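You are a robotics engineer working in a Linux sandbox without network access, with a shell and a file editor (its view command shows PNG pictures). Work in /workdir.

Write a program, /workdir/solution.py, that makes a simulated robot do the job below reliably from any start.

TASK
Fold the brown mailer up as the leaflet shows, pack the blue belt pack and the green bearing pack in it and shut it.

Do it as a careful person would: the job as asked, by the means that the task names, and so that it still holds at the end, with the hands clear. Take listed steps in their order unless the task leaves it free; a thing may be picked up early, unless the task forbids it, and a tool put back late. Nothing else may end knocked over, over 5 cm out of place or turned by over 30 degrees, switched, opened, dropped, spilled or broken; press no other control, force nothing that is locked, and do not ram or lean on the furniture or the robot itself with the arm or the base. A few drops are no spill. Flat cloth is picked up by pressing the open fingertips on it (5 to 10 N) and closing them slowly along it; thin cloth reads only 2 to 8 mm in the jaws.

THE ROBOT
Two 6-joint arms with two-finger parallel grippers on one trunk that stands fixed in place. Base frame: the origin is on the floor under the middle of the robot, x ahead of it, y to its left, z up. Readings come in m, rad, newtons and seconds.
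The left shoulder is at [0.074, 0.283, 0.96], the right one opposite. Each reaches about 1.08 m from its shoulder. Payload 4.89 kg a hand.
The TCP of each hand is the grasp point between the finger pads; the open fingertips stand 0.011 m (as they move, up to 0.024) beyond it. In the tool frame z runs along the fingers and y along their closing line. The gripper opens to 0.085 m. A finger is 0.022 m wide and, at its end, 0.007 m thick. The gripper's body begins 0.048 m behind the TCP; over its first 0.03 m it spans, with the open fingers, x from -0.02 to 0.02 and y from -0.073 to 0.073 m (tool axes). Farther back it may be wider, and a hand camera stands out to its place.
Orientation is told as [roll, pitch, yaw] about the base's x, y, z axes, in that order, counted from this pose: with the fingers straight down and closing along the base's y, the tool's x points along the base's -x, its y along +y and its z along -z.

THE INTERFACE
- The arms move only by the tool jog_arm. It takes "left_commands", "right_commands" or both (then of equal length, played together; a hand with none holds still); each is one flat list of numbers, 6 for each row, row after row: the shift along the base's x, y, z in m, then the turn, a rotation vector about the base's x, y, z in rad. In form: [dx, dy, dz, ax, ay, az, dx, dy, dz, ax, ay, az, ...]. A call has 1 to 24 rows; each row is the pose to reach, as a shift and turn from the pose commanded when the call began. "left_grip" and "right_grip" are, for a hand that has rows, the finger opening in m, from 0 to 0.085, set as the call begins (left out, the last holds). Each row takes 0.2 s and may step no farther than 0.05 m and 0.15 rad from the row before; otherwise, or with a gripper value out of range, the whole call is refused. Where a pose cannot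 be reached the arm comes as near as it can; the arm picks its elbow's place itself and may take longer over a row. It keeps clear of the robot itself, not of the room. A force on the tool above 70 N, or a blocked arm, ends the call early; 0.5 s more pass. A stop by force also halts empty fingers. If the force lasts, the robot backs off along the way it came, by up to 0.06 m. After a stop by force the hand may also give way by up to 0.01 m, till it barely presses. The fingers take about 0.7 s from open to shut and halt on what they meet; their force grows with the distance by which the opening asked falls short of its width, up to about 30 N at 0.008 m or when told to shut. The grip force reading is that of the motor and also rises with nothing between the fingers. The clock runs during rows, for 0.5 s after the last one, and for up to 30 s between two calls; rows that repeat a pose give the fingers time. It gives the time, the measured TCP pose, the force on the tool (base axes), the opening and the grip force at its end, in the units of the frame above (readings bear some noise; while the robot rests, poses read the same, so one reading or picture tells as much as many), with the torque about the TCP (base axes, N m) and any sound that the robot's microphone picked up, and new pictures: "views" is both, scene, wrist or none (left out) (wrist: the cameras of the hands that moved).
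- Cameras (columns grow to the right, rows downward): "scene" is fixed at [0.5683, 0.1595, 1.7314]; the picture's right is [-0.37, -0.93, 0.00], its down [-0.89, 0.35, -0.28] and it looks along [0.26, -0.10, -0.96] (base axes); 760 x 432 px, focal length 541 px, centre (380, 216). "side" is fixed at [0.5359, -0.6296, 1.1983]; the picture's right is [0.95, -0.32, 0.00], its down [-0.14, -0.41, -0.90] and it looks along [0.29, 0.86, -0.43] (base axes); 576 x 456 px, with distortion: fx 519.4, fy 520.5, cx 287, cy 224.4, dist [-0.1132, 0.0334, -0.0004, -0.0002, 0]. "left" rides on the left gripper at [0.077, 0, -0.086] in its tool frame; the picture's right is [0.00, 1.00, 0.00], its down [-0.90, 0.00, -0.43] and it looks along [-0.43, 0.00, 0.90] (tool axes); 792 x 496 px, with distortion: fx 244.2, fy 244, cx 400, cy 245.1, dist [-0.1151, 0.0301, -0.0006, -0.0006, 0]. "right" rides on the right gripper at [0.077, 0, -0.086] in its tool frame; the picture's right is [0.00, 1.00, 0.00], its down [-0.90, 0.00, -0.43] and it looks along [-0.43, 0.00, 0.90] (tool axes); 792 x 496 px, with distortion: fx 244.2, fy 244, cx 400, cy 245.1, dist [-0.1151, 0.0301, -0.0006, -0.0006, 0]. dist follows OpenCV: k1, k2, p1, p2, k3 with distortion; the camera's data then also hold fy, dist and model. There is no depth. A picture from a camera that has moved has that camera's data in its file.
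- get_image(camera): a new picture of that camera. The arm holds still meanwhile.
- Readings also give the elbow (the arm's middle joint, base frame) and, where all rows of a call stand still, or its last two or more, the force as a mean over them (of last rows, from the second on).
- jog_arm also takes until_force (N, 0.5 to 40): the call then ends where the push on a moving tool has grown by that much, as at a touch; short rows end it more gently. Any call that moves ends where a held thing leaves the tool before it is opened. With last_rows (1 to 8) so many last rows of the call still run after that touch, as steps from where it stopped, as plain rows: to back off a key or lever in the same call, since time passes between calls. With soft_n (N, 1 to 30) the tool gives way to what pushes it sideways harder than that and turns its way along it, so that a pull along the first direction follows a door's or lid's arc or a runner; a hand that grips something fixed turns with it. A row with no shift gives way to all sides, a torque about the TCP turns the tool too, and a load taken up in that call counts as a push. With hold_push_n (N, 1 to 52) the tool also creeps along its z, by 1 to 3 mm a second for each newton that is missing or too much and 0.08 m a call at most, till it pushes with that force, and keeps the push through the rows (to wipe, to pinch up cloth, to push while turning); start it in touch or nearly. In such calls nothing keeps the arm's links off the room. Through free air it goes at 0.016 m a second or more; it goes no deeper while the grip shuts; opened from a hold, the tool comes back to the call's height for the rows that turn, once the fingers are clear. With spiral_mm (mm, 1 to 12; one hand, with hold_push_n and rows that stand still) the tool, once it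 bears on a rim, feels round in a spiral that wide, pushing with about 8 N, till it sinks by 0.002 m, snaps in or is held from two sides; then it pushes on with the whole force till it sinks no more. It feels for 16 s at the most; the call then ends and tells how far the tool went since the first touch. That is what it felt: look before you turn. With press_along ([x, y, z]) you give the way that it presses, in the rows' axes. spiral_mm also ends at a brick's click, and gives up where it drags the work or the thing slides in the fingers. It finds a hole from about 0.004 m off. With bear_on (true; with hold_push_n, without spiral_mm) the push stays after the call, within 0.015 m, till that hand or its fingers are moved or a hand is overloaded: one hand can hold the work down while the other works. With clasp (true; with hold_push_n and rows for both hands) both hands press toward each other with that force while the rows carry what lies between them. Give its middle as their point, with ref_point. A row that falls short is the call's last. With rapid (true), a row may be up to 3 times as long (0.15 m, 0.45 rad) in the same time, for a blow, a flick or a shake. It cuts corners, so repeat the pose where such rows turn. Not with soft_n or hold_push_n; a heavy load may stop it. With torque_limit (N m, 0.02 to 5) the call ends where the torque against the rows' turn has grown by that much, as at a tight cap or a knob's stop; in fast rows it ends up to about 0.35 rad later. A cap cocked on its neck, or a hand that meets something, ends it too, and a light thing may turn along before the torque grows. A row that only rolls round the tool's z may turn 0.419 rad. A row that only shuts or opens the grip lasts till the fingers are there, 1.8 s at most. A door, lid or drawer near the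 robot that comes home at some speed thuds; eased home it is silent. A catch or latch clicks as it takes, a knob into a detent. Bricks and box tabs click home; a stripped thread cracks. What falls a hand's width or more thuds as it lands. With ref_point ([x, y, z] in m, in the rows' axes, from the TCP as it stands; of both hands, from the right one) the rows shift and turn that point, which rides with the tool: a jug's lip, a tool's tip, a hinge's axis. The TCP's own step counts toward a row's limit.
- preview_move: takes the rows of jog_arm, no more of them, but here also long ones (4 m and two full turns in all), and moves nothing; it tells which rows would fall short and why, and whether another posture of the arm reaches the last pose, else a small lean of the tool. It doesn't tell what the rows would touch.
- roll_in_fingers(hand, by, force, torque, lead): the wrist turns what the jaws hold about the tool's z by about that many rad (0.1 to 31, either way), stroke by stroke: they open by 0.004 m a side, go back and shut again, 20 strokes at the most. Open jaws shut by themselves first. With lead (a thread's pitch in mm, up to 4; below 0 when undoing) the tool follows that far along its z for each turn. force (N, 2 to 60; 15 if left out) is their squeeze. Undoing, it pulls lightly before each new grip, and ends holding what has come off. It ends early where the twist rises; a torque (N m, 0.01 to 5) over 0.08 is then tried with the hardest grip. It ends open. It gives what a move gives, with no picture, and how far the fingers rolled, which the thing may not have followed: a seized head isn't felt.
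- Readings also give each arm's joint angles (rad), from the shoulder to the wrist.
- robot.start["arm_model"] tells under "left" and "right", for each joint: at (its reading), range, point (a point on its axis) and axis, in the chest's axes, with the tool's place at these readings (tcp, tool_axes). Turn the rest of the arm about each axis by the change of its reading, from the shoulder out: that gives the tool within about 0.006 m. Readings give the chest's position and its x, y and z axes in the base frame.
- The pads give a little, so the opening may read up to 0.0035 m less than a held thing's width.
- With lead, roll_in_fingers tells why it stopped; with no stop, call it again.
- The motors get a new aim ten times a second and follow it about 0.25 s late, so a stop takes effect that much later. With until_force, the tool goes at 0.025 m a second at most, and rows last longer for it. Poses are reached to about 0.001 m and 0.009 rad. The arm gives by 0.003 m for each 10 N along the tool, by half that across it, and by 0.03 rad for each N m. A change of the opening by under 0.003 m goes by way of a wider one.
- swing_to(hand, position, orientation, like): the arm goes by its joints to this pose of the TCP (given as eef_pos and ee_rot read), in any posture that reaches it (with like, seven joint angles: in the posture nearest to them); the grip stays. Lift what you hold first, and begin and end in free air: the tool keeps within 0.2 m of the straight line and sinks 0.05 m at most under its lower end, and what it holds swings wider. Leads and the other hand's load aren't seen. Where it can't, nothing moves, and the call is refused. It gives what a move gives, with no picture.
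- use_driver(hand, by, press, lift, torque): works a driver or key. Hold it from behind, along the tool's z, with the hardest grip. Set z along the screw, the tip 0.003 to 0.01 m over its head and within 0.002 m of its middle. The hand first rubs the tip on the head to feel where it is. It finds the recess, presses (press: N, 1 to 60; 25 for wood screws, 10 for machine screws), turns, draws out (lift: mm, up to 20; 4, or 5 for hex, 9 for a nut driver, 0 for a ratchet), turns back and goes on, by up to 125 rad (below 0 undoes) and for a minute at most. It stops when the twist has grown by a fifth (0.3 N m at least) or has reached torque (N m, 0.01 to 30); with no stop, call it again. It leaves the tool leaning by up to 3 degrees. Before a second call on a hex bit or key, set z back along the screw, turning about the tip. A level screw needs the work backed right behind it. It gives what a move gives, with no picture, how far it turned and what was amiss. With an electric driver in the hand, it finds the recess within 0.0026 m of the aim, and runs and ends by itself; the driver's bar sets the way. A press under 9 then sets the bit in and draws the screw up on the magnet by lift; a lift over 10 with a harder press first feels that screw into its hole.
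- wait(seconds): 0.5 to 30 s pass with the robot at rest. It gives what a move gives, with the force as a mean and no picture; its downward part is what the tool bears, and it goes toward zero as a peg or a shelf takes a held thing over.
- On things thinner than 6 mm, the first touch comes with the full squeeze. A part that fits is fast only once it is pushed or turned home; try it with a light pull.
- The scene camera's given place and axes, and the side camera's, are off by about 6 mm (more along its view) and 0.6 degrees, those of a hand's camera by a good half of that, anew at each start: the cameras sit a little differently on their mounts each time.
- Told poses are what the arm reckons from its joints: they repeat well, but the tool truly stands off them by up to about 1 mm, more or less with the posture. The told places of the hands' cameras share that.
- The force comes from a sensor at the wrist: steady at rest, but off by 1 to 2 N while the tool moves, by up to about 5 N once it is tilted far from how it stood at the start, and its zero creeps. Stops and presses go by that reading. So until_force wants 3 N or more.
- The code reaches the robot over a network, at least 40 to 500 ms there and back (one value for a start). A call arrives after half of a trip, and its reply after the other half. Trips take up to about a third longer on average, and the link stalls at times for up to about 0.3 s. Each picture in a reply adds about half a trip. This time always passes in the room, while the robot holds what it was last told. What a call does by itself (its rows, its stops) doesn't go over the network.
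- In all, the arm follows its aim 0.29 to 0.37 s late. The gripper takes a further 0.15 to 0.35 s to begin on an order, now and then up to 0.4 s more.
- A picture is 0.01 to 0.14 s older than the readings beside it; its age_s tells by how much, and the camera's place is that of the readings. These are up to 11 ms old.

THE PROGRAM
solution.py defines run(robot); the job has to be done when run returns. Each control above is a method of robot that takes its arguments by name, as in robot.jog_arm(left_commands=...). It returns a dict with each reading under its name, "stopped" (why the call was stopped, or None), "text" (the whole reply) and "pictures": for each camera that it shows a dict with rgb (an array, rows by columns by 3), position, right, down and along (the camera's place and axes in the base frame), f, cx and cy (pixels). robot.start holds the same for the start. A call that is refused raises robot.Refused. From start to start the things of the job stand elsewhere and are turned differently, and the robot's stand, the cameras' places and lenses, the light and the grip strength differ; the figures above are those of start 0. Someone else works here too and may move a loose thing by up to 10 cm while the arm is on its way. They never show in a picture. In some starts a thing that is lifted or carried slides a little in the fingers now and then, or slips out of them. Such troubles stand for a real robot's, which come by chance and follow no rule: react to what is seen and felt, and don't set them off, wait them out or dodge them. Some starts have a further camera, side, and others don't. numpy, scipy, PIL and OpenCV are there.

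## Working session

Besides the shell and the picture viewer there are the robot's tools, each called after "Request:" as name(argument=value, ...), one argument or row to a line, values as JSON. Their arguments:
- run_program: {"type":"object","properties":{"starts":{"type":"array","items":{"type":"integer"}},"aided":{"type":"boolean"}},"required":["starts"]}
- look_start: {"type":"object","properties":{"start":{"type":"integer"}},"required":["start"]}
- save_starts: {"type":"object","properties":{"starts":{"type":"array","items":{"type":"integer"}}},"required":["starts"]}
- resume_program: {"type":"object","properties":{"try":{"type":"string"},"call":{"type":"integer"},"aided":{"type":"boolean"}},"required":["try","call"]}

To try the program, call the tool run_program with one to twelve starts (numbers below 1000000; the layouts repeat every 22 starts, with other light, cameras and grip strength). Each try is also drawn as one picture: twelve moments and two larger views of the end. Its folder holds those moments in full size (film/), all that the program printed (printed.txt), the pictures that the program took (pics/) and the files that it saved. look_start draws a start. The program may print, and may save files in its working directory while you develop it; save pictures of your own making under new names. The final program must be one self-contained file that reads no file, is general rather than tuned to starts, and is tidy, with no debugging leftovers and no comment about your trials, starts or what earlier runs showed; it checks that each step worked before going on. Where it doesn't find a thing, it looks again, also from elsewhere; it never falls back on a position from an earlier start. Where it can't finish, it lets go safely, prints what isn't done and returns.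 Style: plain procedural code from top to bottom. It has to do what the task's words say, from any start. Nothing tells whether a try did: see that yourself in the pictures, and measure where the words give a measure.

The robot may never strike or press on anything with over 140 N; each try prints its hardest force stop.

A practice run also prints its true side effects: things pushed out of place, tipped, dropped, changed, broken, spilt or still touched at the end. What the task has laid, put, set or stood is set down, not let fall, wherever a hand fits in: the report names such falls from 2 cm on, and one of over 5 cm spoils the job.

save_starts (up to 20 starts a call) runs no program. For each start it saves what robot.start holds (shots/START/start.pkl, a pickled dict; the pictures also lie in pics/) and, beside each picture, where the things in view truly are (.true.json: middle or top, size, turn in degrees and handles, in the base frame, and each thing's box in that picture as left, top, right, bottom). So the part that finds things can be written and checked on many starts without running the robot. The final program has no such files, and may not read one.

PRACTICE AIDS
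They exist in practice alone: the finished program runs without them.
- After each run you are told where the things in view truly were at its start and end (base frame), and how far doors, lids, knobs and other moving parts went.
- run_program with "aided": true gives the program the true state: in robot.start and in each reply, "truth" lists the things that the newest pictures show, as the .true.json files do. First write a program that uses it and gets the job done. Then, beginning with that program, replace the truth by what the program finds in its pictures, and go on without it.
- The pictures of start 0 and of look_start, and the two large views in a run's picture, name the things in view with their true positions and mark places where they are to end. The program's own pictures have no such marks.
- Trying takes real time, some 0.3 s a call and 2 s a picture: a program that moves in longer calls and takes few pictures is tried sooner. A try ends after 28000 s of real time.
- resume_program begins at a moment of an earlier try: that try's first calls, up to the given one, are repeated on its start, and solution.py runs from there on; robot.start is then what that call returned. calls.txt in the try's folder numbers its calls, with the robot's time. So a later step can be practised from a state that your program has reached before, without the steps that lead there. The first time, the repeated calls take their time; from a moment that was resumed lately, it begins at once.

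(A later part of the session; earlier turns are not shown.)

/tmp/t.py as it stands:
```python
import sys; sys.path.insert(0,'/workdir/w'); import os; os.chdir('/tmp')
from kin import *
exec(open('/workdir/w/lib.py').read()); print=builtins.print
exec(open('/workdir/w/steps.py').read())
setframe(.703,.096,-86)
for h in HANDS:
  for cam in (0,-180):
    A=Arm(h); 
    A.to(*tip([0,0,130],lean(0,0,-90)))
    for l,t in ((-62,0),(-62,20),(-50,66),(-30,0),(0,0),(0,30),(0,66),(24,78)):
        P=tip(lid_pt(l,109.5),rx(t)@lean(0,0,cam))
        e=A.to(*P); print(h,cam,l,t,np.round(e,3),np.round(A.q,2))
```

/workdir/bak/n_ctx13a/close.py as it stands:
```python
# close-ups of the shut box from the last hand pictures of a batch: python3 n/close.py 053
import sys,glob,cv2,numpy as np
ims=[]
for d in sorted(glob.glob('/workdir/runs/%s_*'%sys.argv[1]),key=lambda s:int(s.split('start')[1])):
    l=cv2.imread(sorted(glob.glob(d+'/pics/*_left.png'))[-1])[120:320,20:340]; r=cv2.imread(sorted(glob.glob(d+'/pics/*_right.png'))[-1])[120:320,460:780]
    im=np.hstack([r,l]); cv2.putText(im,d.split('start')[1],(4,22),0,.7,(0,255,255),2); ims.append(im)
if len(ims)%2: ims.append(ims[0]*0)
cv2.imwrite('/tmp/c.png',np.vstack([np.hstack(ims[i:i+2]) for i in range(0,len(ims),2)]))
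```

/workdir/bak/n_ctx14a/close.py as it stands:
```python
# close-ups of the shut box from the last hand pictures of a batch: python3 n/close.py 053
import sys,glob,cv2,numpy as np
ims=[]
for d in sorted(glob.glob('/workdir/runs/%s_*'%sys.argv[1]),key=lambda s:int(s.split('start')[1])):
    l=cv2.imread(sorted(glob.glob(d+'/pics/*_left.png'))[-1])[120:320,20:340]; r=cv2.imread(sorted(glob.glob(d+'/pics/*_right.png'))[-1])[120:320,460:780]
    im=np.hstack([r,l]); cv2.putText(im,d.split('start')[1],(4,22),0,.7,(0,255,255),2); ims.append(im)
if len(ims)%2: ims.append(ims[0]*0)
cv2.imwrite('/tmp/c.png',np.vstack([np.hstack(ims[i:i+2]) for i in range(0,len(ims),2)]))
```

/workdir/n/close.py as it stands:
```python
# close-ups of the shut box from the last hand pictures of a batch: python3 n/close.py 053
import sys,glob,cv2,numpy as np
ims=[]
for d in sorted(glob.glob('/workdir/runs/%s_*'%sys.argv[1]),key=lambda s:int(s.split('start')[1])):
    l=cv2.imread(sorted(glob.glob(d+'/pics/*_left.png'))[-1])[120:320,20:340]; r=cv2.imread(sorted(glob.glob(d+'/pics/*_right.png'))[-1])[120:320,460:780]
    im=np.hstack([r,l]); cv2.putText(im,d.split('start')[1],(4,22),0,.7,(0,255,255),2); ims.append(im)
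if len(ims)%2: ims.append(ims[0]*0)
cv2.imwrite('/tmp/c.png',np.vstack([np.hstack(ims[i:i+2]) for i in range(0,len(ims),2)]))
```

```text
truly, at the end (base frame, m): brown mailer middle [0.679, 0.159, 0.741], turned -88.0 degrees; blue belt pack middle [0.707, 0.157, 0.751], turned -88.0 degrees; brown mailer inside top [0.683, 0.159, 0.743], turned -88.0 degrees; green bearing pack middle [0.657, 0.158, 0.751], turned 92.0 degrees; brown mailer left wall top middle [0.676, 0.249, 0.799], turned to 90.9 degrees (shut 90.0, open 0.0); brown mailer right wall top middle [0.682, 0.069, 0.799], turned to 91.8 degrees (shut 90.0, open 0.0); brown mailer left outer wall middle [0.676, 0.253, 0.771], turned to 89.5 degrees (shut 90.0, open 0.0); brown mailer right outer wall middle [0.682, 0.066, 0.771], turned to 89.5 degrees (shut 90.0, open 0.0); brown mailer left lid wing middle [0.677, 0.241, 0.776], turned to 91.2 degrees (shut 90.0, open 0.0); brown mailer left inner wall middle [0.676, 0.245, 0.771], turned to 88.4 degrees (shut 90.0, open 0.0); brown mailer left back ear middle [0.707, 0.25, 0.769], turned to 89.5 degrees (shut 90.0, open 0.0); brown mailer left front ear middle [0.642, 0.248, 0.771], turned to 89.5 degrees (shut 90.0, open 0.0); brown mailer right lid wing middle [0.682, 0.078, 0.776], turned to 91.2 degrees (shut 90.0, open 0.0); brown mailer right inner wall middle [0.682, 0.073, 0.771], turned to 87.5 degrees (shut 90.0, open 0.0); brown mailer right front ear middle [0.648, 0.068, 0.771], turned to 89.5 degrees (shut 90.0, open 0.0); brown mailer right back ear middle [0.713, 0.07, 0.769], turned to 89.5 degrees (shut 90.0, open 0.0)
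truly, parts that move: brown mailer left front ear turns from 90 (shut) to 0 (open) degrees: -0 at the start, -22.2 to 162.5 on the way, 89.5 at the end; brown mailer left inner wall turns from 90 (shut) to 0 (open) degrees: 0 at the start, 0 to 115.9 on the way, 88.4 at the end; brown mailer left wall top turns from 90 (shut) to 0 (open) degrees: 0 at the start, 0 to 93.3 on the way, 90.9 at the end; brown mailer left outer wall turns from 90 (shut) to 0 (open) degrees: -0 at the start, -0 to 90.4 on the way, 89.5 at the end; brown mailer front wall turns from 90 (shut) to 0 (open) degrees: 0 at the start, -0.8 to 143.2 on the way, 84.8 at the end; brown mailer left back ear turns from 90 (shut) to 0 (open) degrees: 0 at the start, -17 to 157.6 on the way, 89.5 at the end; brown mailer back wall turns from 90 (shut) to 0 (open) degrees: -0 at the start, -0.4 to 142.7 on the way, 91.3 at the end; brown mailer left lid wing turns from 90 (shut) to 0 (open) degrees: 0 at the start, 0 to 172 on the way, 91.2 at the end
The mailer is folded, packed and shut.

start 157: the program ran to its end; ended at 492 s after 234 calls; force stops 0; side effects: none; picture: runs/060_start157/film.png
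truly, at the start (base frame, m): brown mailer middle [0.745, 0.05, 0.741], turned -90.0 degrees; blue belt pack middle [0.836, 0.354, 0.748], turned -87.0 degrees; brown mailer inside top [0.749, 0.05, 0.743], turned -90.0 degrees; green bearing pack middle [0.858, -0.163, 0.748], turned -85.0 degrees; brown mailer left front ear middle [0.661, 0.164, 0.741], turned to -0.0 degrees (shut 90.0, open 0.0); brown mailer left inner wall middle [0.745, 0.236, 0.741], turned to 0.0 degrees (shut 90.0, open 0.0); brown mailer left wall top middle [0.745, 0.205, 0.741], turned to 0.0 degrees (shut 90.0, open 0.0); brown mailer left outer wall middle [0.745, 0.172, 0.741], turned to -0.0 degrees (shut 90.0, open 0.0); brown mailer right inner wall middle [0.746, -0.137, 0.741], turned to 0.0 degrees (shut 90.0, open 0.0); green cloth middle [0.738, -0.399, 0.755], its own corners [[0.784, -0.355, 0.741], [0.672, -0.386, 0.741], [0.655, -0.457, 0.741], [0.863, -0.426, 0.741]], 30% lying open; brown mailer right front ear middle [0.661, -0.065, 0.741], turned to -0.0 degrees (shut 90.0, open 0.0); brown mailer right wall top middle [0.746, -0.105, 0.741], turned to 0.0 degrees (shut 90.0, open 0.0); brown mailer right outer wall middle [0.746, -0.073, 0.741], turned to -0.0 degrees (shut 90.0, open 0.0); brown mailer front wall middle [0.66, 0.05, 0.741], turned to 0.0 degrees (shut 90.0, open 0.0); purple dusting nozzle middle [0.902, -0.305, 0.779], turned -90.0 degrees; brown mailer left back ear middle [0.829, 0.165, 0.741], turned to 0.0 degrees (shut 90.0, open 0.0)
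truly, at the end (base frame, m): brown mailer middle [0.677, 0.095, 0.741], turned -90.0 degrees; blue belt pack middle [0.705, 0.097, 0.751], turned -90.0 degrees; brown mailer inside top [0.681, 0.095, 0.743], turned -90.0 degrees; green bearing pack middle [0.655, 0.094, 0.751], turned -90.0 degrees; brown mailer left wall top middle [0.677, 0.186, 0.799], turned to 92.5 degrees (shut 90.0, open 0.0); brown mailer right wall top middle [0.677, 0.005, 0.799], turned to 92.7 degrees (shut 90.0, open 0.0); brown mailer left outer wall middle [0.677, 0.189, 0.771], turned to 89.5 degrees (shut 90.0, open 0.0); brown mailer right outer wall middle [0.677, 0.002, 0.771], turned to 89.5 degrees (shut 90.0, open 0.0); brown mailer left lid wing middle [0.677, 0.177, 0.776], turned to 92.2 degrees (shut 90.0, open 0.0); brown mailer left inner wall middle [0.677, 0.182, 0.771], turned to 86.8 degrees (shut 90.0, open 0.0); brown mailer right lid wing middle [0.677, 0.013, 0.776], turned to 89.7 degrees (shut 90.0, open 0.0); brown mailer left front ear middle [0.644, 0.186, 0.77], turned to 89.5 degrees (shut 90.0, open 0.0); brown mailer left back ear middle [0.708, 0.186, 0.769], turned to 89.5 degrees (shut 90.0, open 0.0); brown mailer right inner wall middle [0.677, 0.009, 0.771], turned to 86.6 degrees (shut 90.0, open 0.0); brown mailer right front ear middle [0.645, 0.005, 0.77], turned to 89.5 degrees (shut 90.0, open 0.0); brown mailer right back ear middle [0.708, 0.005, 0.769], turned to 89.5 degrees (shut 90.0, open 0.0)
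truly, parts that move: brown mailer left front ear turns from 90 (shut) to 0 (open) degrees: -0 at the start, -23.4 to 162 on the way, 89.5 at the end; brown mailer left inner wall turns from 90 (shut) to 0 (open) degrees: 0 at the start, 0 to 108.5 on the way, 86.8 at the end; brown mailer left wall top turns from 90 (shut) to 0 (open) degrees: 0 at the start, 0 to 99.5 on the way, 92.5 at the end; brown mailer left outer wall turns from 90 (shut) to 0 (open) degrees: -0 at the start, -0 to 90.4 on the way, 89.5 at the end; brown mailer right inner wall turns from 90 (shut) to 0 (open) degrees: 0 at the start, 0 to 108.3 on the way, 86.6 at the end; brown mailer right front ear turns from 90 (shut) to 0 (open) degrees: -0 at the start, -23.4 to 155.7 on the way, 89.5 at the end; brown mailer right wall top turns from 90 (shut) to 0 (open) degrees: 0 at the start, 0 to 99.3 on the way, 92.7 at the end; brown mailer right outer wall turns from 90 (shut) to 0 (open) degrees: -0 at the start, -0 to 90.4 on the way, 89.5 at the end
The mailer is folded, packed and shut.

start 158: the program ran to its end; ended at 577 s after 236 calls; force stops 0; side effects: none; picture: runs/060_start158/film.png
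truly, at the start (base frame, m): brown mailer middle [0.764, 0.074, 0.741], turned -125.0 degrees; blue belt pack middle [0.756, 0.306, 0.748], turned -144.0 degrees; brown mailer inside top [0.767, 0.072, 0.743], turned -125.0 degrees; green bearing pack middle [0.841, -0.225, 0.748], turned -141.0 degrees; brown mailer left front ear middle [0.762, 0.217, 0.741], turned to -0.0 degrees (shut 90.0, open 0.0); brown mailer front wall middle [0.694, 0.124, 0.741], turned to 0.0 degrees (shut 90.0, open 0.0); brown mailer left outer wall middle [0.835, 0.174, 0.741], turned to -0.0 degrees (shut 90.0, open 0.0); brown mailer left wall top middle [0.853, 0.201, 0.741], turned to 0.0 degrees (shut 90.0, open 0.0); brown mailer right front ear middle [0.629, 0.029, 0.741], turned to -0.0 degrees (shut 90.0, open 0.0); brown mailer left inner wall middle [0.872, 0.227, 0.741], turned to 0.0 degrees (shut 90.0, open 0.0); green cloth middle [0.738, -0.449, 0.755], its own corners [[0.784, -0.405, 0.741], [0.672, -0.436, 0.741], [0.655, -0.507, 0.741], [0.863, -0.476, 0.741]], 30% lying open
truly, at the end (base frame, m): brown mailer middle [0.68, 0.077, 0.741], turned -89.0 degrees; blue belt pack middle [0.712, 0.077, 0.751], turned -89.0 degrees; brown mailer inside top [0.684, 0.077, 0.743], turned -89.0 degrees; green bearing pack middle [0.656, 0.078, 0.751], turned -90.0 degrees; brown mailer left wall top middle [0.679, 0.168, 0.799], turned to 92.4 degrees (shut 90.0, open 0.0); brown mailer right wall top middle [0.681, -0.013, 0.799], turned to 92.8 degrees (shut 90.0, open 0.0); brown mailer left outer wall middle [0.679, 0.171, 0.771], turned to 89.5 degrees (shut 90.0, open 0.0); brown mailer right outer wall middle [0.681, -0.016, 0.771], turned to 89.5 degrees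 (shut 90.0, open 0.0); brown mailer left lid wing middle [0.679, 0.159, 0.776], turned to 91.5 degrees (shut 90.0, open 0.0); brown mailer left inner wall middle [0.679, 0.164, 0.771], turned to 86.9 degrees (shut 90.0, open 0.0); brown mailer right lid wing middle [0.682, -0.003, 0.776], turned to 93.2 degrees (shut 90.0, open 0.0); brown mailer right inner wall middle [0.681, -0.009, 0.771], turned to 86.5 degrees (shut 90.0, open 0.0); brown mailer left back ear middle [0.71, 0.168, 0.769], turned to 89.5 degrees (shut 90.0, open 0.0); brown mailer right front ear middle [0.649, -0.013, 0.77], turned to 89.5 degrees (shut 90.0, open 0.0); brown mailer right back ear middle [0.712, -0.012, 0.769], turned to 89.5 degrees (shut 90.0, open 0.0); brown mailer left front ear middle [0.647, 0.167, 0.77], turned to 89.5 degrees (shut 90.0, open 0.0)
truly, parts that move: brown mailer left front ear turns from 90 (shut) to 0 (open) degrees: -0 at the start, -23.3 to 157.6 on the way, 89.5 at the end; brown mailer front wall turns from 90 (shut) to 0 (open) degrees: 0 at the start, -1.1 to 143.5 on the way, 89 at the end; brown mailer left outer wall turns from 90 (shut) to 0 (open) degrees: -0 at the start, -0 to 90.3 on the way, 89.5 at the end; brown mailer left wall top turns from 90 (shut) to 0 (open) degrees: 0 at the start, 0 to 98.3 on the way, 92.4 at the end; brown mailer right front ear turns from 90 (shut) to 0 (open) degrees: -0 at the start, -23.3 to 155.7 on the way, 89.5 at the end; brown mailer left inner wall turns from 90 (shut) to 0 (open) degrees: 0 at the start, 0 to 109.3 on the way, 86.9 at the end; brown mailer right wall top turns from 90 (shut) to 0 (open) degrees: 0 at the start, 0 to 99.4 on the way, 92.8 at the end; brown mailer right inner wall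 turns from 90 (shut) to 0 (open) degrees: 0 at the start, 0 to 108.9 on the way, 86.5 at the end
The mailer is folded, packed and shut.

start 159: the program ran to its end; ended at 541 s after 264 calls; force stops 0; side effects: none; picture: runs/060_start159/film.png
truly, at the start (base frame, m): brown mailer middle [0.722, 0.198, 0.741], turned -109.0 degrees; blue belt pack middle [0.972, 0.399, 0.748], turned 59.0 degrees; brown mailer inside top [0.725, 0.197, 0.743], turned -109.0 degrees; green bearing pack middle [0.895, -0.048, 0.748], turned -104.0 degrees; brown mailer left front ear middle [0.681, 0.335, 0.741], turned to -0.0 degrees (shut 90.0, open 0.0); brown mailer left inner wall middle [0.784, 0.374, 0.741], turned to 0.0 degrees (shut 90.0, open 0.0); brown mailer left wall top middle [0.773, 0.345, 0.741], turned to 0.0 degrees (shut 90.0, open 0.0); brown mailer left outer wall middle [0.762, 0.314, 0.741], turned to -0.0 degrees (shut 90.0, open 0.0); brown mailer front wall middle [0.641, 0.227, 0.741], turned to 0.0 degrees (shut 90.0, open 0.0); brown mailer left back ear middle [0.839, 0.279, 0.741], turned to 0.0 degrees (shut 90.0, open 0.0); brown mailer back wall middle [0.802, 0.17, 0.741], turned to -0.0 degrees (shut 90.0, open 0.0); brown mailer right front ear middle [0.604, 0.118, 0.741], turned to -0.0 degrees (shut 90.0, open 0.0); brown mailer left lid wing middle [0.917, 0.239, 0.741], turned to 0.0 degrees (shut 90.0, open 0.0)
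truly, at the end (base frame, m): brown mailer middle [0.675, 0.159, 0.741], turned -89.0 degrees; blue belt pack middle [0.704, 0.155, 0.751], turned 92.0 degrees; brown mailer inside top [0.679, 0.159, 0.743], turned -89.0 degrees; green bearing pack middle [0.655, 0.157, 0.751], turned -89.0 degrees; brown mailer left wall top middle [0.673, 0.249, 0.799], turned to 92.2 degrees (shut 90.0, open 0.0); brown mailer right wall top middle [0.677, 0.068, 0.799], turned to 93.0 degrees (shut 90.0, open 0.0); brown mailer left outer wall middle [0.673, 0.252, 0.771], turned to 89.5 degrees (shut 90.0, open 0.0); brown mailer right outer wall middle [0.678, 0.065, 0.771], turned to 89.5 degrees (shut 90.0, open 0.0); brown mailer left lid wing middle [0.674, 0.241, 0.776], turned to 90.2 degrees (shut 90.0, open 0.0); brown mailer left inner wall middle [0.673, 0.245, 0.771], turned to 87.0 degrees (shut 90.0, open 0.0); brown mailer left back ear middle [0.704, 0.25, 0.769], turned to 89.5 degrees (shut 90.0, open 0.0); brown mailer right lid wing middle [0.677, 0.077, 0.776], turned to 89.6 degrees (shut 90.0, open 0.0); brown mailer left front ear middle [0.639, 0.248, 0.771], turned to 89.5 degrees (shut 90.0, open 0.0); brown mailer right inner wall middle [0.677, 0.072, 0.771], turned to 86.3 degrees (shut 90.0, open 0.0); brown mailer right front ear middle [0.644, 0.068, 0.771], turned to 89.5 degrees (shut 90.0, open 0.0); brown mailer right back ear middle [0.708, 0.069, 0.769], turned to 89.5 degrees (shut 90.0, open 0.0)
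truly, parts that move: brown mailer left front ear turns from 90 (shut) to 0 (open) degrees: -0 at the start, -20 to 160.5 on the way, 89.5 at the end; brown mailer left inner wall turns from 90 (shut) to 0 (open) degrees: 0 at the start, 0 to 109.5 on the way, 87 at the end; brown mailer left wall top turns from 90 (shut) to 0 (open) degrees: 0 at the start, 0 to 94.8 on the way, 92.2 at the end; brown mailer left outer wall turns from 90 (shut) to 0 (open) degrees: -0 at the start, -0 to 90.3 on the way, 89.5 at the end; brown mailer front wall turns from 90 (shut) to 0 (open) degrees: 0 at the start, -0.8 to 142.3 on the way, 85.5 at the end; brown mailer left back ear turns from 90 (shut) to 0 (open) degrees: 0 at the start, -16.4 to 160 on the way, 89.5 at the end; brown mailer back wall turns from 90 (shut) to 0 (open) degrees: -0 at the start, -0.3 to 142.5 on the way, 91.3 at the end; brown mailer right front ear turns from 90 (shut) to 0 (open) degrees: -0 at the start, -20 to 155.2 on the way, 89.5 at the end
The mailer is folded, packed and shut.
```

```bash
cd /workdir; python3 n/close.py 060; cat runs/060_start149/printed.txt; ls runs/060_start149 runs/060_start149/pics | head -80; grep -n "def right_walls" -B32 -A40 n/d_steps.py
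```

```text
The mailer is not folded, packed or shut: the long walls could not be set upright.
runs/060_start149:
calls.txt
film
film.png
pics
printed.txt
solution.py

runs/060_start149/pics:
000_left.json
000_left.png
000_right.json
000_right.png
000_scene.json
000_scene.png
000_side.json
000_side.png
001_scene.json
001_scene.png
003_left.json
003_left.png
004_right.json
004_right.png
007_left.json
007_left.png
008_right.json
008_right.png
011_left.json
011_left.png
012_right.json
012_right.png
014_left.json
014_left.png
015_right.json
015_right.png
022_left.json
022_left.png
023_right.json
023_right.png
044_left.json
044_left.png
055_right.json
055_right.png
060_right.json
060_right.png
067_right.json
067_right.png
071_left.json
071_left.png
072_right.json
072_right.png
081_left.json
081_left.png
086_left.json
086_left.png
091_left.json
091_left.png
103_left.json
103_left.png
104_right.json
104_right.png
111_left.json
111_left.png
112_right.json
112_right.png
119_left.json
119_left.png
120_right.json
120_right.png
127_left.json
127_left.png
128_right.json
128_right.png
135_left.json
135_left.png
136_right.json
136_right.png
224-        gap = np.interp(a, [0, 90], [13, 8])
225-        return finger(93.3 + 95 * cos(a) + gap * sin(a), np.interp(a, [0, 15], [-46, -40]),
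226-                      1.5 + 95 * sin(a) - gap * cos(a))
227-
228-    def lift():
229-        go(h, [finger(190, -90, 100), finger(188, -80, -25), finger(188, -47, -25)], 0)
230-        go(h, [arc(a) for a in range(0, 81, 10)])
231-        away = [shifted(arc(20), (0, -45, 0)), shifted(arc(20), (s * 40, -45, 90))]
232-        go(h, [arc(a) for a in range(70, 19, -10)] + away + [tip((s * 220, -20, 135), lean(15, -90))])
233-
234-    fold(lift, [h], f'the {side} side', **{side + ' outer': 35})
235-
236-
237-def turn_mailer(goal):
238-    """Pinch the front wall and turn the mailer by it to a station."""
239-    for _ in range(3):
240-        R = lean(90 - S['mailer']['front'], -90, -180)
241-        jaws = lambda above: tip(on_panel('front', (32, -90 - above, 1.5)), R)
242-        go('right', aside())
243-        go('left', [shifted(jaws(80), (-100, 20, 20)), jaws(80), jaws(0)], 30)
244-        set_grip('left', 0)
245-        if opening_of('left') > 1.5:
246-            move_box('left', goal)
247-        set_grip('left', 30)
248-        go('left', [jaws(80), shifted(jaws(80), (-100, 20, 20)), home('left')])
249-        go('right', home('right'))
250-        look()
251-        if abs(station()[2] - goal[2]) < 6:
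252-            return
253-    raise GiveUp('the mailer could not be turned')
254-
255-
256:def right_walls(h):
257-    """Push the long walls back up, which the folding of their ears has bent outward."""
258-    for end in (1, -1):
259-        finger = lambda x, y, z: tip((SIDE[h] * x, end * y, z), rx(-end * 20) @ lean(45, outward(h)))
260-        go(h, [finger(180, 100, 110), finger(150, 100, 50), finger(76, 100, 42)], 0, pause=0)
261-        go(h, finger(76, 66, 42), step=12)
262-        go(h, [finger(76, 100, 42), finger(150, 100, 50), finger(180, 100, 110)], pause=0)
263-    go(h, home(h))
264-
265-
266-# ---------------------------------------------------------------- rolling the sides
267-
268-def hold_ears(h):
269-    """Pinch the tips of two ears and draw them down, which sets both long walls upright."""
270-    jaws = lambda x, y, z: tip((SIDE[h] * x, y, z), lean(35, -90))
271-    for y in (11.5, 14.5, 8.5, 11.5):
272-        go(h, [jaws(150, -40, 120), jaws(94, -20, 80), jaws(93, y, 27)], 26)
273-        go(h, jaws(91, y, 27), 0, pause=3)
274-        go(h, jaws(91, y - 1, 0), step=5, until_force=36)
275-        _, y, z = tip_of(h)
276-        go(h, jaws(91, y - 1, z - 1), step=4)
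277-        if z < 14 and opening_of(h) > 1.5:
278-            S['mailer'] = {**S['mailer'], 'front': 90.0, 'back': 88.0}
279-            look(OTHER[h])
280-            if min(S['mailer']['front'], S['mailer']['back']) > 82:
281-                return
282-        free_ears(h)
283-        S['mailer'] = {**S['mailer'], 'front': 80.0, 'back': 72.0}
284-        look()
285-    raise GiveUp('the long walls could not be set upright')
286-
287-
288-def free_ears(h):
289-    go(h, [here(h, (0, 0, 2)), here(h, (0, -25, 60)), here(h, (SIDE[h] * 70, -40, 110)), home(h)], 24)
290-
291-
292-def lean_lid_back(h):
293-    """Bend the lid back, out of the way of the inner walls and the packs."""
294-    s, R = SIDE[h], lean(30, -90)
295-    arc = lambda a: tip((s * 30, 56.5 + 80 * sin(a) - 6 * cos(a), 59.5 + 80 * cos(a) + 6 * sin(a)), R)
296-    go(h, [tip((s * 150, 0, 170), R), tip((s * 30, 0, 150), R), arc(-10)] + [arc(a) for a in range(0, 101, 10)], 0)
```

View /workdir/runs/060_start149/film.png

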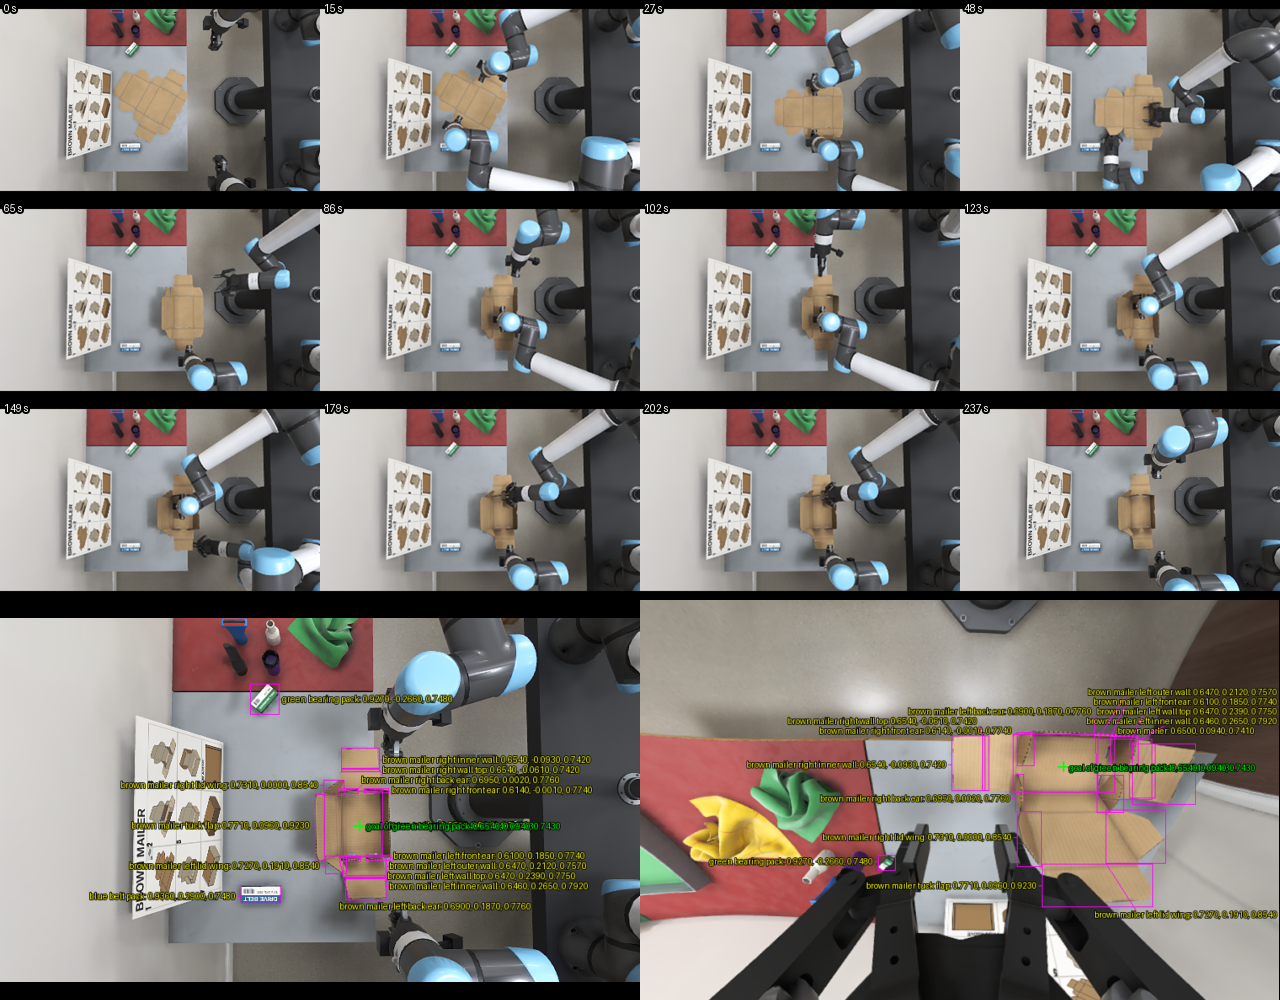

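```bash
cd /workdir; cut -c1-200 runs/060_start149/calls.txt | sed -n 68,125p; ls runs/060_start149/pics | grep png | tail -22; cat n/t.py | head -60
```

```text
68 151.9 s jog_arm
69 156.0 s jog_arm
70 156.2 s get_image
71 159.7 s jog_arm
72 161.3 s jog_arm
73 163.0 s jog_arm
74 165.7 s jog_arm
75 167.2 s jog_arm
76 169.2 s jog_arm
77 171.5 s jog_arm
78 172.6 s jog_arm
79 175.3 s jog_arm
80 175.5 s get_image
81 175.8 s get_image
82 179.2 s jog_arm
83 180.7 s jog_arm
84 182.5 s jog_arm
85 183.6 s jog_arm
86 186.8 s jog_arm
87 186.9 s get_image
88 187.2 s get_image
89 190.3 s jog_arm
90 191.8 s jog_arm
91 193.7 s jog_arm
92 194.9 s jog_arm
93 198.0 s jog_arm
94 198.2 s get_image
95 198.4 s get_image
96 201.5 s jog_arm
97 203.6 s jog_arm
98 205.5 s jog_arm
99 206.7 s jog_arm
100 209.8 s jog_arm
101 210.0 s get_image
102 210.3 s get_image
103 213.3 s jog_arm
104 214.9 s jog_arm
105 216.8 s jog_arm
106 217.9 s jog_arm
107 221.0 s jog_arm
108 221.2 s get_image
109 221.5 s get_image
110 224.2 s jog_arm
111 230.0 s jog_arm
112 231.5 s jog_arm
113 237.4 s jog_arm
015_right.png
022_left.png
023_right.png
044_left.png
055_right.png
060_right.png
067_right.png
071_left.png
072_right.png
081_left.png
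086_left.png
091_left.png
103_left.png
104_right.png
111_left.png
112_right.png
119_left.png
120_right.png
127_left.png
128_right.png
135_left.png
136_right.png
import sys,pickle,json,time,glob
sys.path.insert(0,'/workdir/w')
exec(open('/workdir/n/a_base.py').read()); exec(open('/workdir/n/b_see.py').read())
import cam as C
np.set_printoptions(precision=2,suppress=True,linewidth=200)
NAMES={'front wall':'front','back wall':'back','lid':'lid','tuck flap':'flap'}
for h in HANDS:
    NAMES.update({h+' outer wall':h+' outer',h+' wall top':h+' top',h+' inner wall':h+' inner',h+' front ear':h+' front ear',h+' back ear':h+' back ear',h+' lid wing':h+' wing'})
def overlay(shot,q,reach=3):
    im=np.clip(shot['rgb'][...,::-1]*(200/np.percentile(shot['rgb'],95)),0,255).astype(np.uint8).copy()
    q={**q,**shot.get('fixed',{})}
    m=silhouette(shot,q)[::2,::2]; im[(m-cv2.erode(m,np.ones((2,2))))>0]=(255,0,0)
    mm=match_outline(shot,q,reach)
    if mm:
        R,t=place_panels(q); P=np.einsum('nij,nj->ni',R[mm['panel']],mm['flat'])+t[mm['panel']]; px=project(shot,q,P)[0]
        px=px+mm['normal']*(mm['goal']-(px*mm['normal']).sum(1))[:,None]
        for p in px: cv2.circle(im,(int(round(p[0])),int(round(p[1]))),1,(0,0,255),-1)
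    return im
def mos(ims,n=2,sz=None):
    sz=sz or (ims[0].shape[1],ims[0].shape[0]); ims=[cv2.resize(i,sz) for i in ims]
    while len(ims)%n: ims.append(ims[0]*0)
    cv2.imwrite('/tmp/m.png',np.vstack([np.hstack(ims[i:i+n]) for i in range(0,len(ims),n)]))
def truth_q(q,tr):
    q=dict(q); T={t['name']:t for t in tr}
    for k,v in NAMES.items():
        if 'brown mailer '+k in T: q[v]=T['brown mailer '+k]['now']
    if 'brown mailer' in T:
        m=T['brown mailer']; a=m['yaw']; A=[(0,0)]; B=[m['centre'][:2]]
        for k,p in {'left outer wall':(-93.3,0),'right outer wall':(93.3,0),'front wall':(0,-56.5),'back wall':(0,56.5)}.items():
            if 'brown mailer '+k in T: A.append(p); B.append(T['brown mailer '+k]['pivot'][:2])
        A=vec(*A); B=1000*vec(*B)
        if len(A)>2:
            a0=A-A.mean(0); b0=B-B.mean(0); a=float(np.clip(np.degrees(np.arctan2((a0[:,0]*b0[:,1]-a0[:,1]*b0[:,0]).sum(),(a0*b0).sum())),a-.5,a+.5))
        q['x'],q['y']=(B-A@rz(a)[:2,:2].T).mean(0); q['yaw']=a
    return q
def load_run(r):
    D=pickle.load(open('/workdir/runs/%s/data.pkl'%r,'rb')); q=flat_mailer(0,0,0)
    for d in D:
        q=truth_q(q,d['truth'] or []); d['q']=q
        d['shot']=lambda d=d: make_shot(d['c'],{**d['cam'],'rgb':cv2.imread('/workdir/runs/%s/d%03d_%s.png'%(r,d['n'],d['c']))[...,::-1]})
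    return D
CAM={(h,i):(3 if i<3 else 0.35) for h in HANDS for i in range(6)}
import base64
def states(r):
    out={}
    for l in open('/workdir/runs/%s/states.txt'%r):
        a=l.split(); out[a[0]]=pickle.loads(base64.b64decode(a[2]))
    return out
def cardim(sh):
    c=cardness(sh); im=np.dstack([np.nan_to_num(c)*255]*3).astype(np.uint8); im[np.isnan(c)]=(0,0,160); return im
```

View /tmp/c.png

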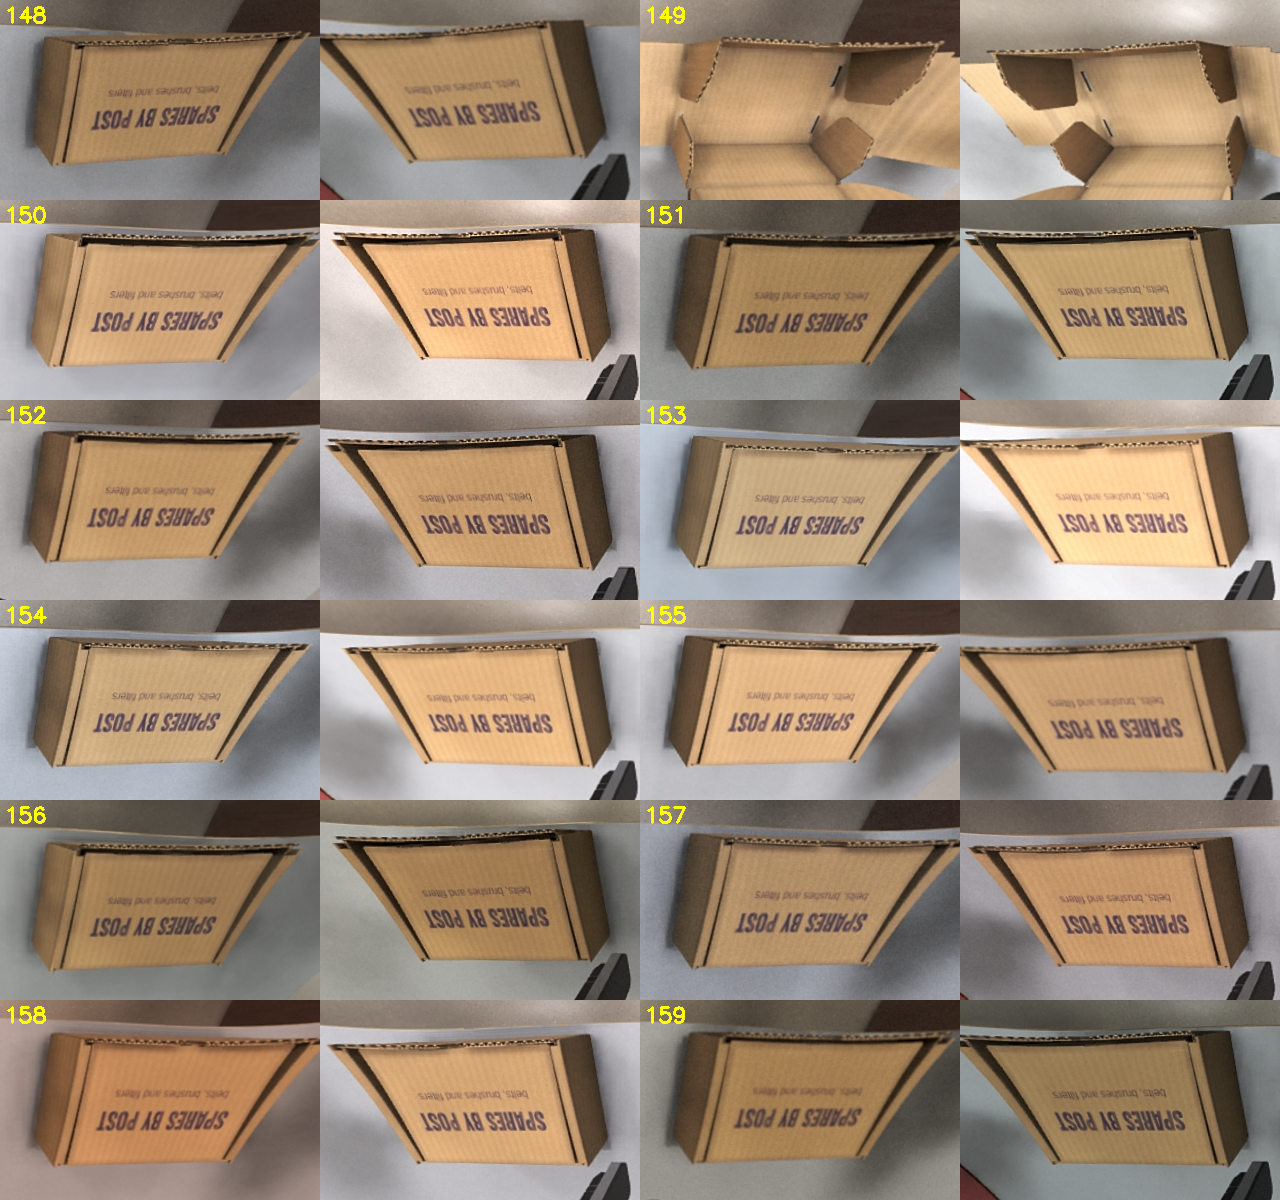

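```bash
cd /workdir; cat n/z_dev.py; ./mk watch=hold_ears stop=roll_left
```

```text
# ======== DEV LAYER ========
import inspect as _insp, pickle as _pk, time as _tm, base64 as _b64
_L=open('log.txt','w'); _D=[]; _T={}; _N=[0]
_NM={'front wall':'front','back wall':'back','lid':'lid','tuck flap':'flap'}
for _h in HANDS: _NM.update({_h+' outer wall':_h+' outer',_h+' wall top':_h+' top',_h+' inner wall':_h+' inner',_h+' front ear':_h+' front ear',_h+' back ear':_h+' back ear',_h+' lid wing':_h+' wing'})
_SH={v:(''.join(w[0] for w in v.split()) if ' ' in v else v) for v in _NM.values()}
def _log(*a): print(*a,file=_L); _L.flush()
_SKIP={'play','move','go','both','<lambda>','jog_arm','get_image','take','<listcomp>','set_grip','_w','fold','_look','_where','_fp'}
def _where():
    f=[x for x in _insp.stack(0)[1:] if x.function not in _SKIP]
    return f[0].function if f[0].function not in('press','bear_down','ease_off') else f[0].function[:4]+'/'+[x.function for x in f if x.function not in('press','bear_down','ease_off')][0]
def _truth(r):
    T={t['name']:t for t in r.get('truth') or []}; _T.update(T); return T
def _tq(T):
    if 'brown mailer' not in T: return None
    m=T['brown mailer']; a=m['yaw']; A=[(0,0)]; B=[m['centre'][:2]]
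    for k,p in {'left outer wall':(-93.3,0),'right outer wall':(93.3,0),'front wall':(0,-56.5),'back wall':(0,56.5)}.items():
        if 'brown mailer '+k in T: A.append(p); B.append(T['brown mailer '+k]['pivot'][:2])
    A=vec(*A); B=1000*vec(*B)
    if len(A)>2:
        a0=A-A.mean(0); b0=B-B.mean(0); a=float(np.clip(np.degrees(np.arctan2((a0[:,0]*b0[:,1]-a0[:,1]*b0[:,0]).sum(),(a0*b0).sum())),a-.5,a+.5))
    return (B-A@rz(a)[:2,:2].T).mean(0),a,m['tilt']
def _tline(T,est=False):
    s=''; t=_tq(T)
    if t and 'mailer' in S: s+='off(%.1f %.1f %.1f t%d)'%(*to_mailer(vec(*t[0],740))[:2],wrap(t[1]-S['mailer']['yaw']),t[2])
    for k,v in _NM.items():
        if 'brown mailer '+k in T:
            a=T['brown mailer '+k]['now']; e=S['mailer'][v] if est else a
            if abs(e-a)>5 or v in('front','back') or abs(a)>3 and not (80<a<95 and (v.endswith(('ear','outer')) or est)): s+=' %s=%.0f'%(_SH[v],a)+('(%.0f)'%e if abs(e-a)>2.5 else '')
    return s
class _Proxy:
    def __init__(s,r): s.r=r; s.start=r.start; s.Refused=r.Refused; s.seen={}
    def get_image(s,camera,quiet=False):
        r=s.r.get_image(camera=camera); _N[0]+=1; s.seen.update(_truth(r)); p=r['pictures'][camera]
        cv2.imwrite('d%03d_%s.png'%(_N[0],camera),p['rgb'][...,::-1])
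        _D.append(dict(n=_N[0],c=camera,cam={k:v for k,v in p.items() if k!='rgb'},truth=r.get('truth'),where=_where(),est=S.get('mailer')))
        _pk.dump(_D,open('data.pkl','wb')); return r
    def jog_arm(s,**k):
        r=s.r.jog_arm(**k); _N[0]+=1; old=S['reply']; S['reply']=r; w=_where(); s.seen={}
        t='#%d %.0fs %s'%(_N[0],r['time_s'],w); hs=[h for h in HANDS if h+'_commands' in k]
        for h in hs: t+=' %s(%.1f %.1f %.1f) F(%.0f %.0f %.0f) w%.1f/%.0f'%(h[0].upper(),*tip_of(h),*(frame()[0].T@vec(*r[h+'_force'])),opening_of(h),r[h+'_grip_force']) if 'mailer' in S else ''
        x=[l for l in r['text'].split('\n') if not l.startswith(('left_','right_','time_s','chest','stops so far','left joints','right joints'))]
        t+=' '+' | '.join('TOUCH' if 'by as much as was asked' in l else l[:260] for l in x)
        if w in WATCH and _AID:
            s.get_image(hs[0]); t+='  >#%d '%_N[0]+_tline(s.seen)
        _log(t); return r
_fm0=fit_mailer; _AG=[]
def fit_mailer(*a,**k):
    r=_fm0(*a,**k); _AG.append(r); return r
_look0=look
def _look(*a,**k):
    try: ok=_look0(*a,**k)
    finally: _D[-1]['fit']=S['mailer']; _pk.dump(_D,open('data.pkl','wb'))
    _log('   LOOK #%d %s ok=%d a=%.2f (%.0f %.0f %.1f)'%(_N[0],_where(),ok,([r[1] for r in _AG if r[0] is S['mailer']] or [0])[-1],S['mailer']['x'],S['mailer']['y'],S['mailer']['yaw']),_tline(S['robot'].seen,True) if _AID else ' '.join('%s=%.0f'%(_SH[k],S['mailer'][k]) for k in _SH if abs(S['mailer'][k])>4 and (' ' not in k or not 80<S['mailer'][k]<96))); return ok
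look=_look
_fp0=find_pack
def _fp(shots,q,name,*a):
    f=_fp0(shots,q,name,*a); t=[v for k,v in _T.items() if k.startswith(name+' b')]
    _log('   PACK',name,len(shots),f and '%.2f (%.0f %.0f) %.0f'%(f[0],*to_mailer(f[1])[:2],wrap(f[2]-S['mailer']['yaw'],180)),t and 'true (%.0f %.0f %.0f) %.0f'%(*to_mailer(1000*vec(*t[0]['centre'])),wrap(t[0]['yaw']-S['mailer']['yaw'],180))); return f
find_pack=_fp
_cg0=choose_grip
def choose_grip(name):
    g=_cg0(name); _log('   GRIP',g and list(g.values())); return g
_STEPS=[l.strip()[:-2] for l in _insp.getsource(run).split('\n') if l.startswith(' '*8) and l.strip().endswith('()') and 'let_go' not in l] if 0 else STEPNAMES
def _wrapstep(name):
    f=globals()[name]
    def _w():
        global RESUME
        if RESUME:
            if RESUME[0]!=name: return
            S.update(_pk.loads(_b64.b64decode(RESUME[2]))); _N[0]=RESUME[1]; RESUME=None
        st=_b64.b64encode(_pk.dumps({k:v for k,v in S.items() if k not in('robot','shots','survey','reply')}|{'reply':{k:v for k,v in S['reply'].items() if k not in('pictures','truth')}})).decode()
        open('states.txt','a').write('%s %d %s\n'%(name,_N[0],st)); _log('== %s call %d'%(name,_N[0]),'edge %.1f %.1f %.1f'%station() if 'edge' in S else '')
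        if name==STOP: raise SystemExit
        f()
    globals()[name]=_w
for _n in _STEPS: _wrapstep(_n)
_run0=run; _lg0=let_go
def let_go():
    import sys; _log('GIVE UP',repr(sys.exc_info()[1]))
    for c in('scene','left','right'): S['robot'].get_image(c)
    _log(_tline(S['robot'].seen)); _lg0()
def run(robot):
    global _AID
    _AID='truth' in robot.start or RESUME is not None and AIDED
    try: _run0(_Proxy(robot))
    except SystemExit: pass
    except Exception:
        import traceback; _log(traceback.format_exc())
    _log('END cpu %.0f'%_tm.process_time())
UNDEFINED _AID in jog_arm
UNDEFINED _AID in _look
```

Request:
run_program(
  starts=[149],
  aided=true,
)

```text
start 149: the program ran to its end; ended at 246 s after 132 calls; force stops 0; side effects: none; picture: runs/061_start149/film.png
truly, at the start (base frame, m): brown mailer middle [0.767, 0.057, 0.741], turned -119.0 degrees; blue belt pack middle [0.936, 0.29, 0.748], turned 0.0 degrees; brown mailer inside top [0.77, 0.055, 0.743], turned -119.0 degrees; green bearing pack middle [0.927, -0.266, 0.748], turned 49.0 degrees; brown mailer right inner wall middle [0.675, -0.106, 0.741], turned to 0.0 degrees (shut 90.0, open 0.0); brown mailer right wall top middle [0.691, -0.078, 0.741], turned to 0.0 degrees (shut 90.0, open 0.0); brown mailer right outer wall middle [0.706, -0.05, 0.741], turned to -0.0 degrees (shut 90.0, open 0.0); brown mailer right front ear middle [0.637, -0.002, 0.741], turned to -0.0 degrees (shut 90.0, open 0.0); brown mailer left front ear middle [0.749, 0.198, 0.741], turned to -0.0 degrees (shut 90.0, open 0.0); brown mailer right back ear middle [0.784, -0.085, 0.741], turned to 0.0 degrees (shut 90.0, open 0.0); brown mailer front wall middle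 [0.692, 0.099, 0.741], turned to 0.0 degrees (shut 90.0, open 0.0); green cloth middle [0.738, -0.449, 0.755], its own corners [[0.784, -0.405, 0.741], [0.672, -0.436, 0.741], [0.655, -0.507, 0.741], [0.863, -0.476, 0.741]], 30% lying open
truly, at the end (base frame, m): brown mailer middle [0.634, 0.089, 0.741], turned -92.0 degrees; blue belt pack middle [0.936, 0.29, 0.748], turned 0.0 degrees; brown mailer inside top [0.638, 0.089, 0.743], turned -92.0 degrees; green bearing pack middle [0.927, -0.266, 0.748], turned 49.0 degrees; brown mailer right lid wing middle [0.709, -0.009, 0.854], turned to 52.0 degrees (shut 90.0, open 0.0); brown mailer left lid wing middle [0.717, 0.182, 0.854], turned to 49.6 degrees (shut 90.0, open 0.0); brown mailer left inner wall middle [0.64, 0.262, 0.79], turned to 0.6 degrees (shut 90.0, open 0.0); brown mailer tuck flap middle [0.756, 0.085, 0.923], turned to -0.0 degrees (shut 90.0, open 0.0); brown mailer left wall top middle [0.639, 0.235, 0.773], turned to 0.4 degrees (shut 90.0, open 0.0); brown mailer right back ear middle [0.673, -0.005, 0.776], turned to 82.5 degrees (shut 90.0, open 0.0); brown mailer right front ear middle [0.592, -0.003, 0.774], turned to 81.1 degrees (shut 90.0, open 0.0); brown mailer left front ear middle [0.599, 0.184, 0.774], turned to 83.0 degrees (shut 90.0, open 0.0); brown mailer left back ear middle [0.68, 0.181, 0.776], turned to 81.1 degrees (shut 90.0, open 0.0); brown mailer lid middle [0.728, 0.086, 0.848], turned to -0.1 degrees (shut 90.0, open 0.0); brown mailer left outer wall middle [0.638, 0.208, 0.757], turned to 31.1 degrees (shut 90.0, open 0.0); brown mailer right inner wall middle [0.627, -0.097, 0.742], turned to -0.3 degrees (shut 90.0, open 0.0)
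truly, parts that move: brown mailer right inner wall turns from 90 (shut) to 0 (open) degrees: 0 at the start, -0.3 to 0 on the way, -0.3 at the end; brown mailer right wall top turns from 90 (shut) to 0 (open) degrees: 0 at the start, -0.1 to 0.1 on the way, -0.1 at the end; brown mailer right outer wall turns from 90 (shut) to 0 (open) degrees: -0 at the start, -0 to 0.9 on the way, 0.2 at the end; brown mailer right front ear turns from 90 (shut) to 0 (open) degrees: -0 at the start, -14.1 to 156.9 on the way, 81.1 at the end; brown mailer left front ear turns from 90 (shut) to 0 (open) degrees: -0 at the start, -14.1 to 160.8 on the way, 83 at the end; brown mailer right back ear turns from 90 (shut) to 0 (open) degrees: 0 at the start, -17.4 to 159.7 on the way, 82.5 at the end; brown mailer front wall turns from 90 (shut) to 0 (open) degrees: 0 at the start, -0.7 to 140.4 on the way, 77.5 at the end; brown mailer left outer wall turns from 90 (shut) to 0 (open) degrees: -0 at the start, -0 to 81.4 on the way, 31.1 at the end
The mailer is not folded, packed or shut: the long walls could not be set upright.
```

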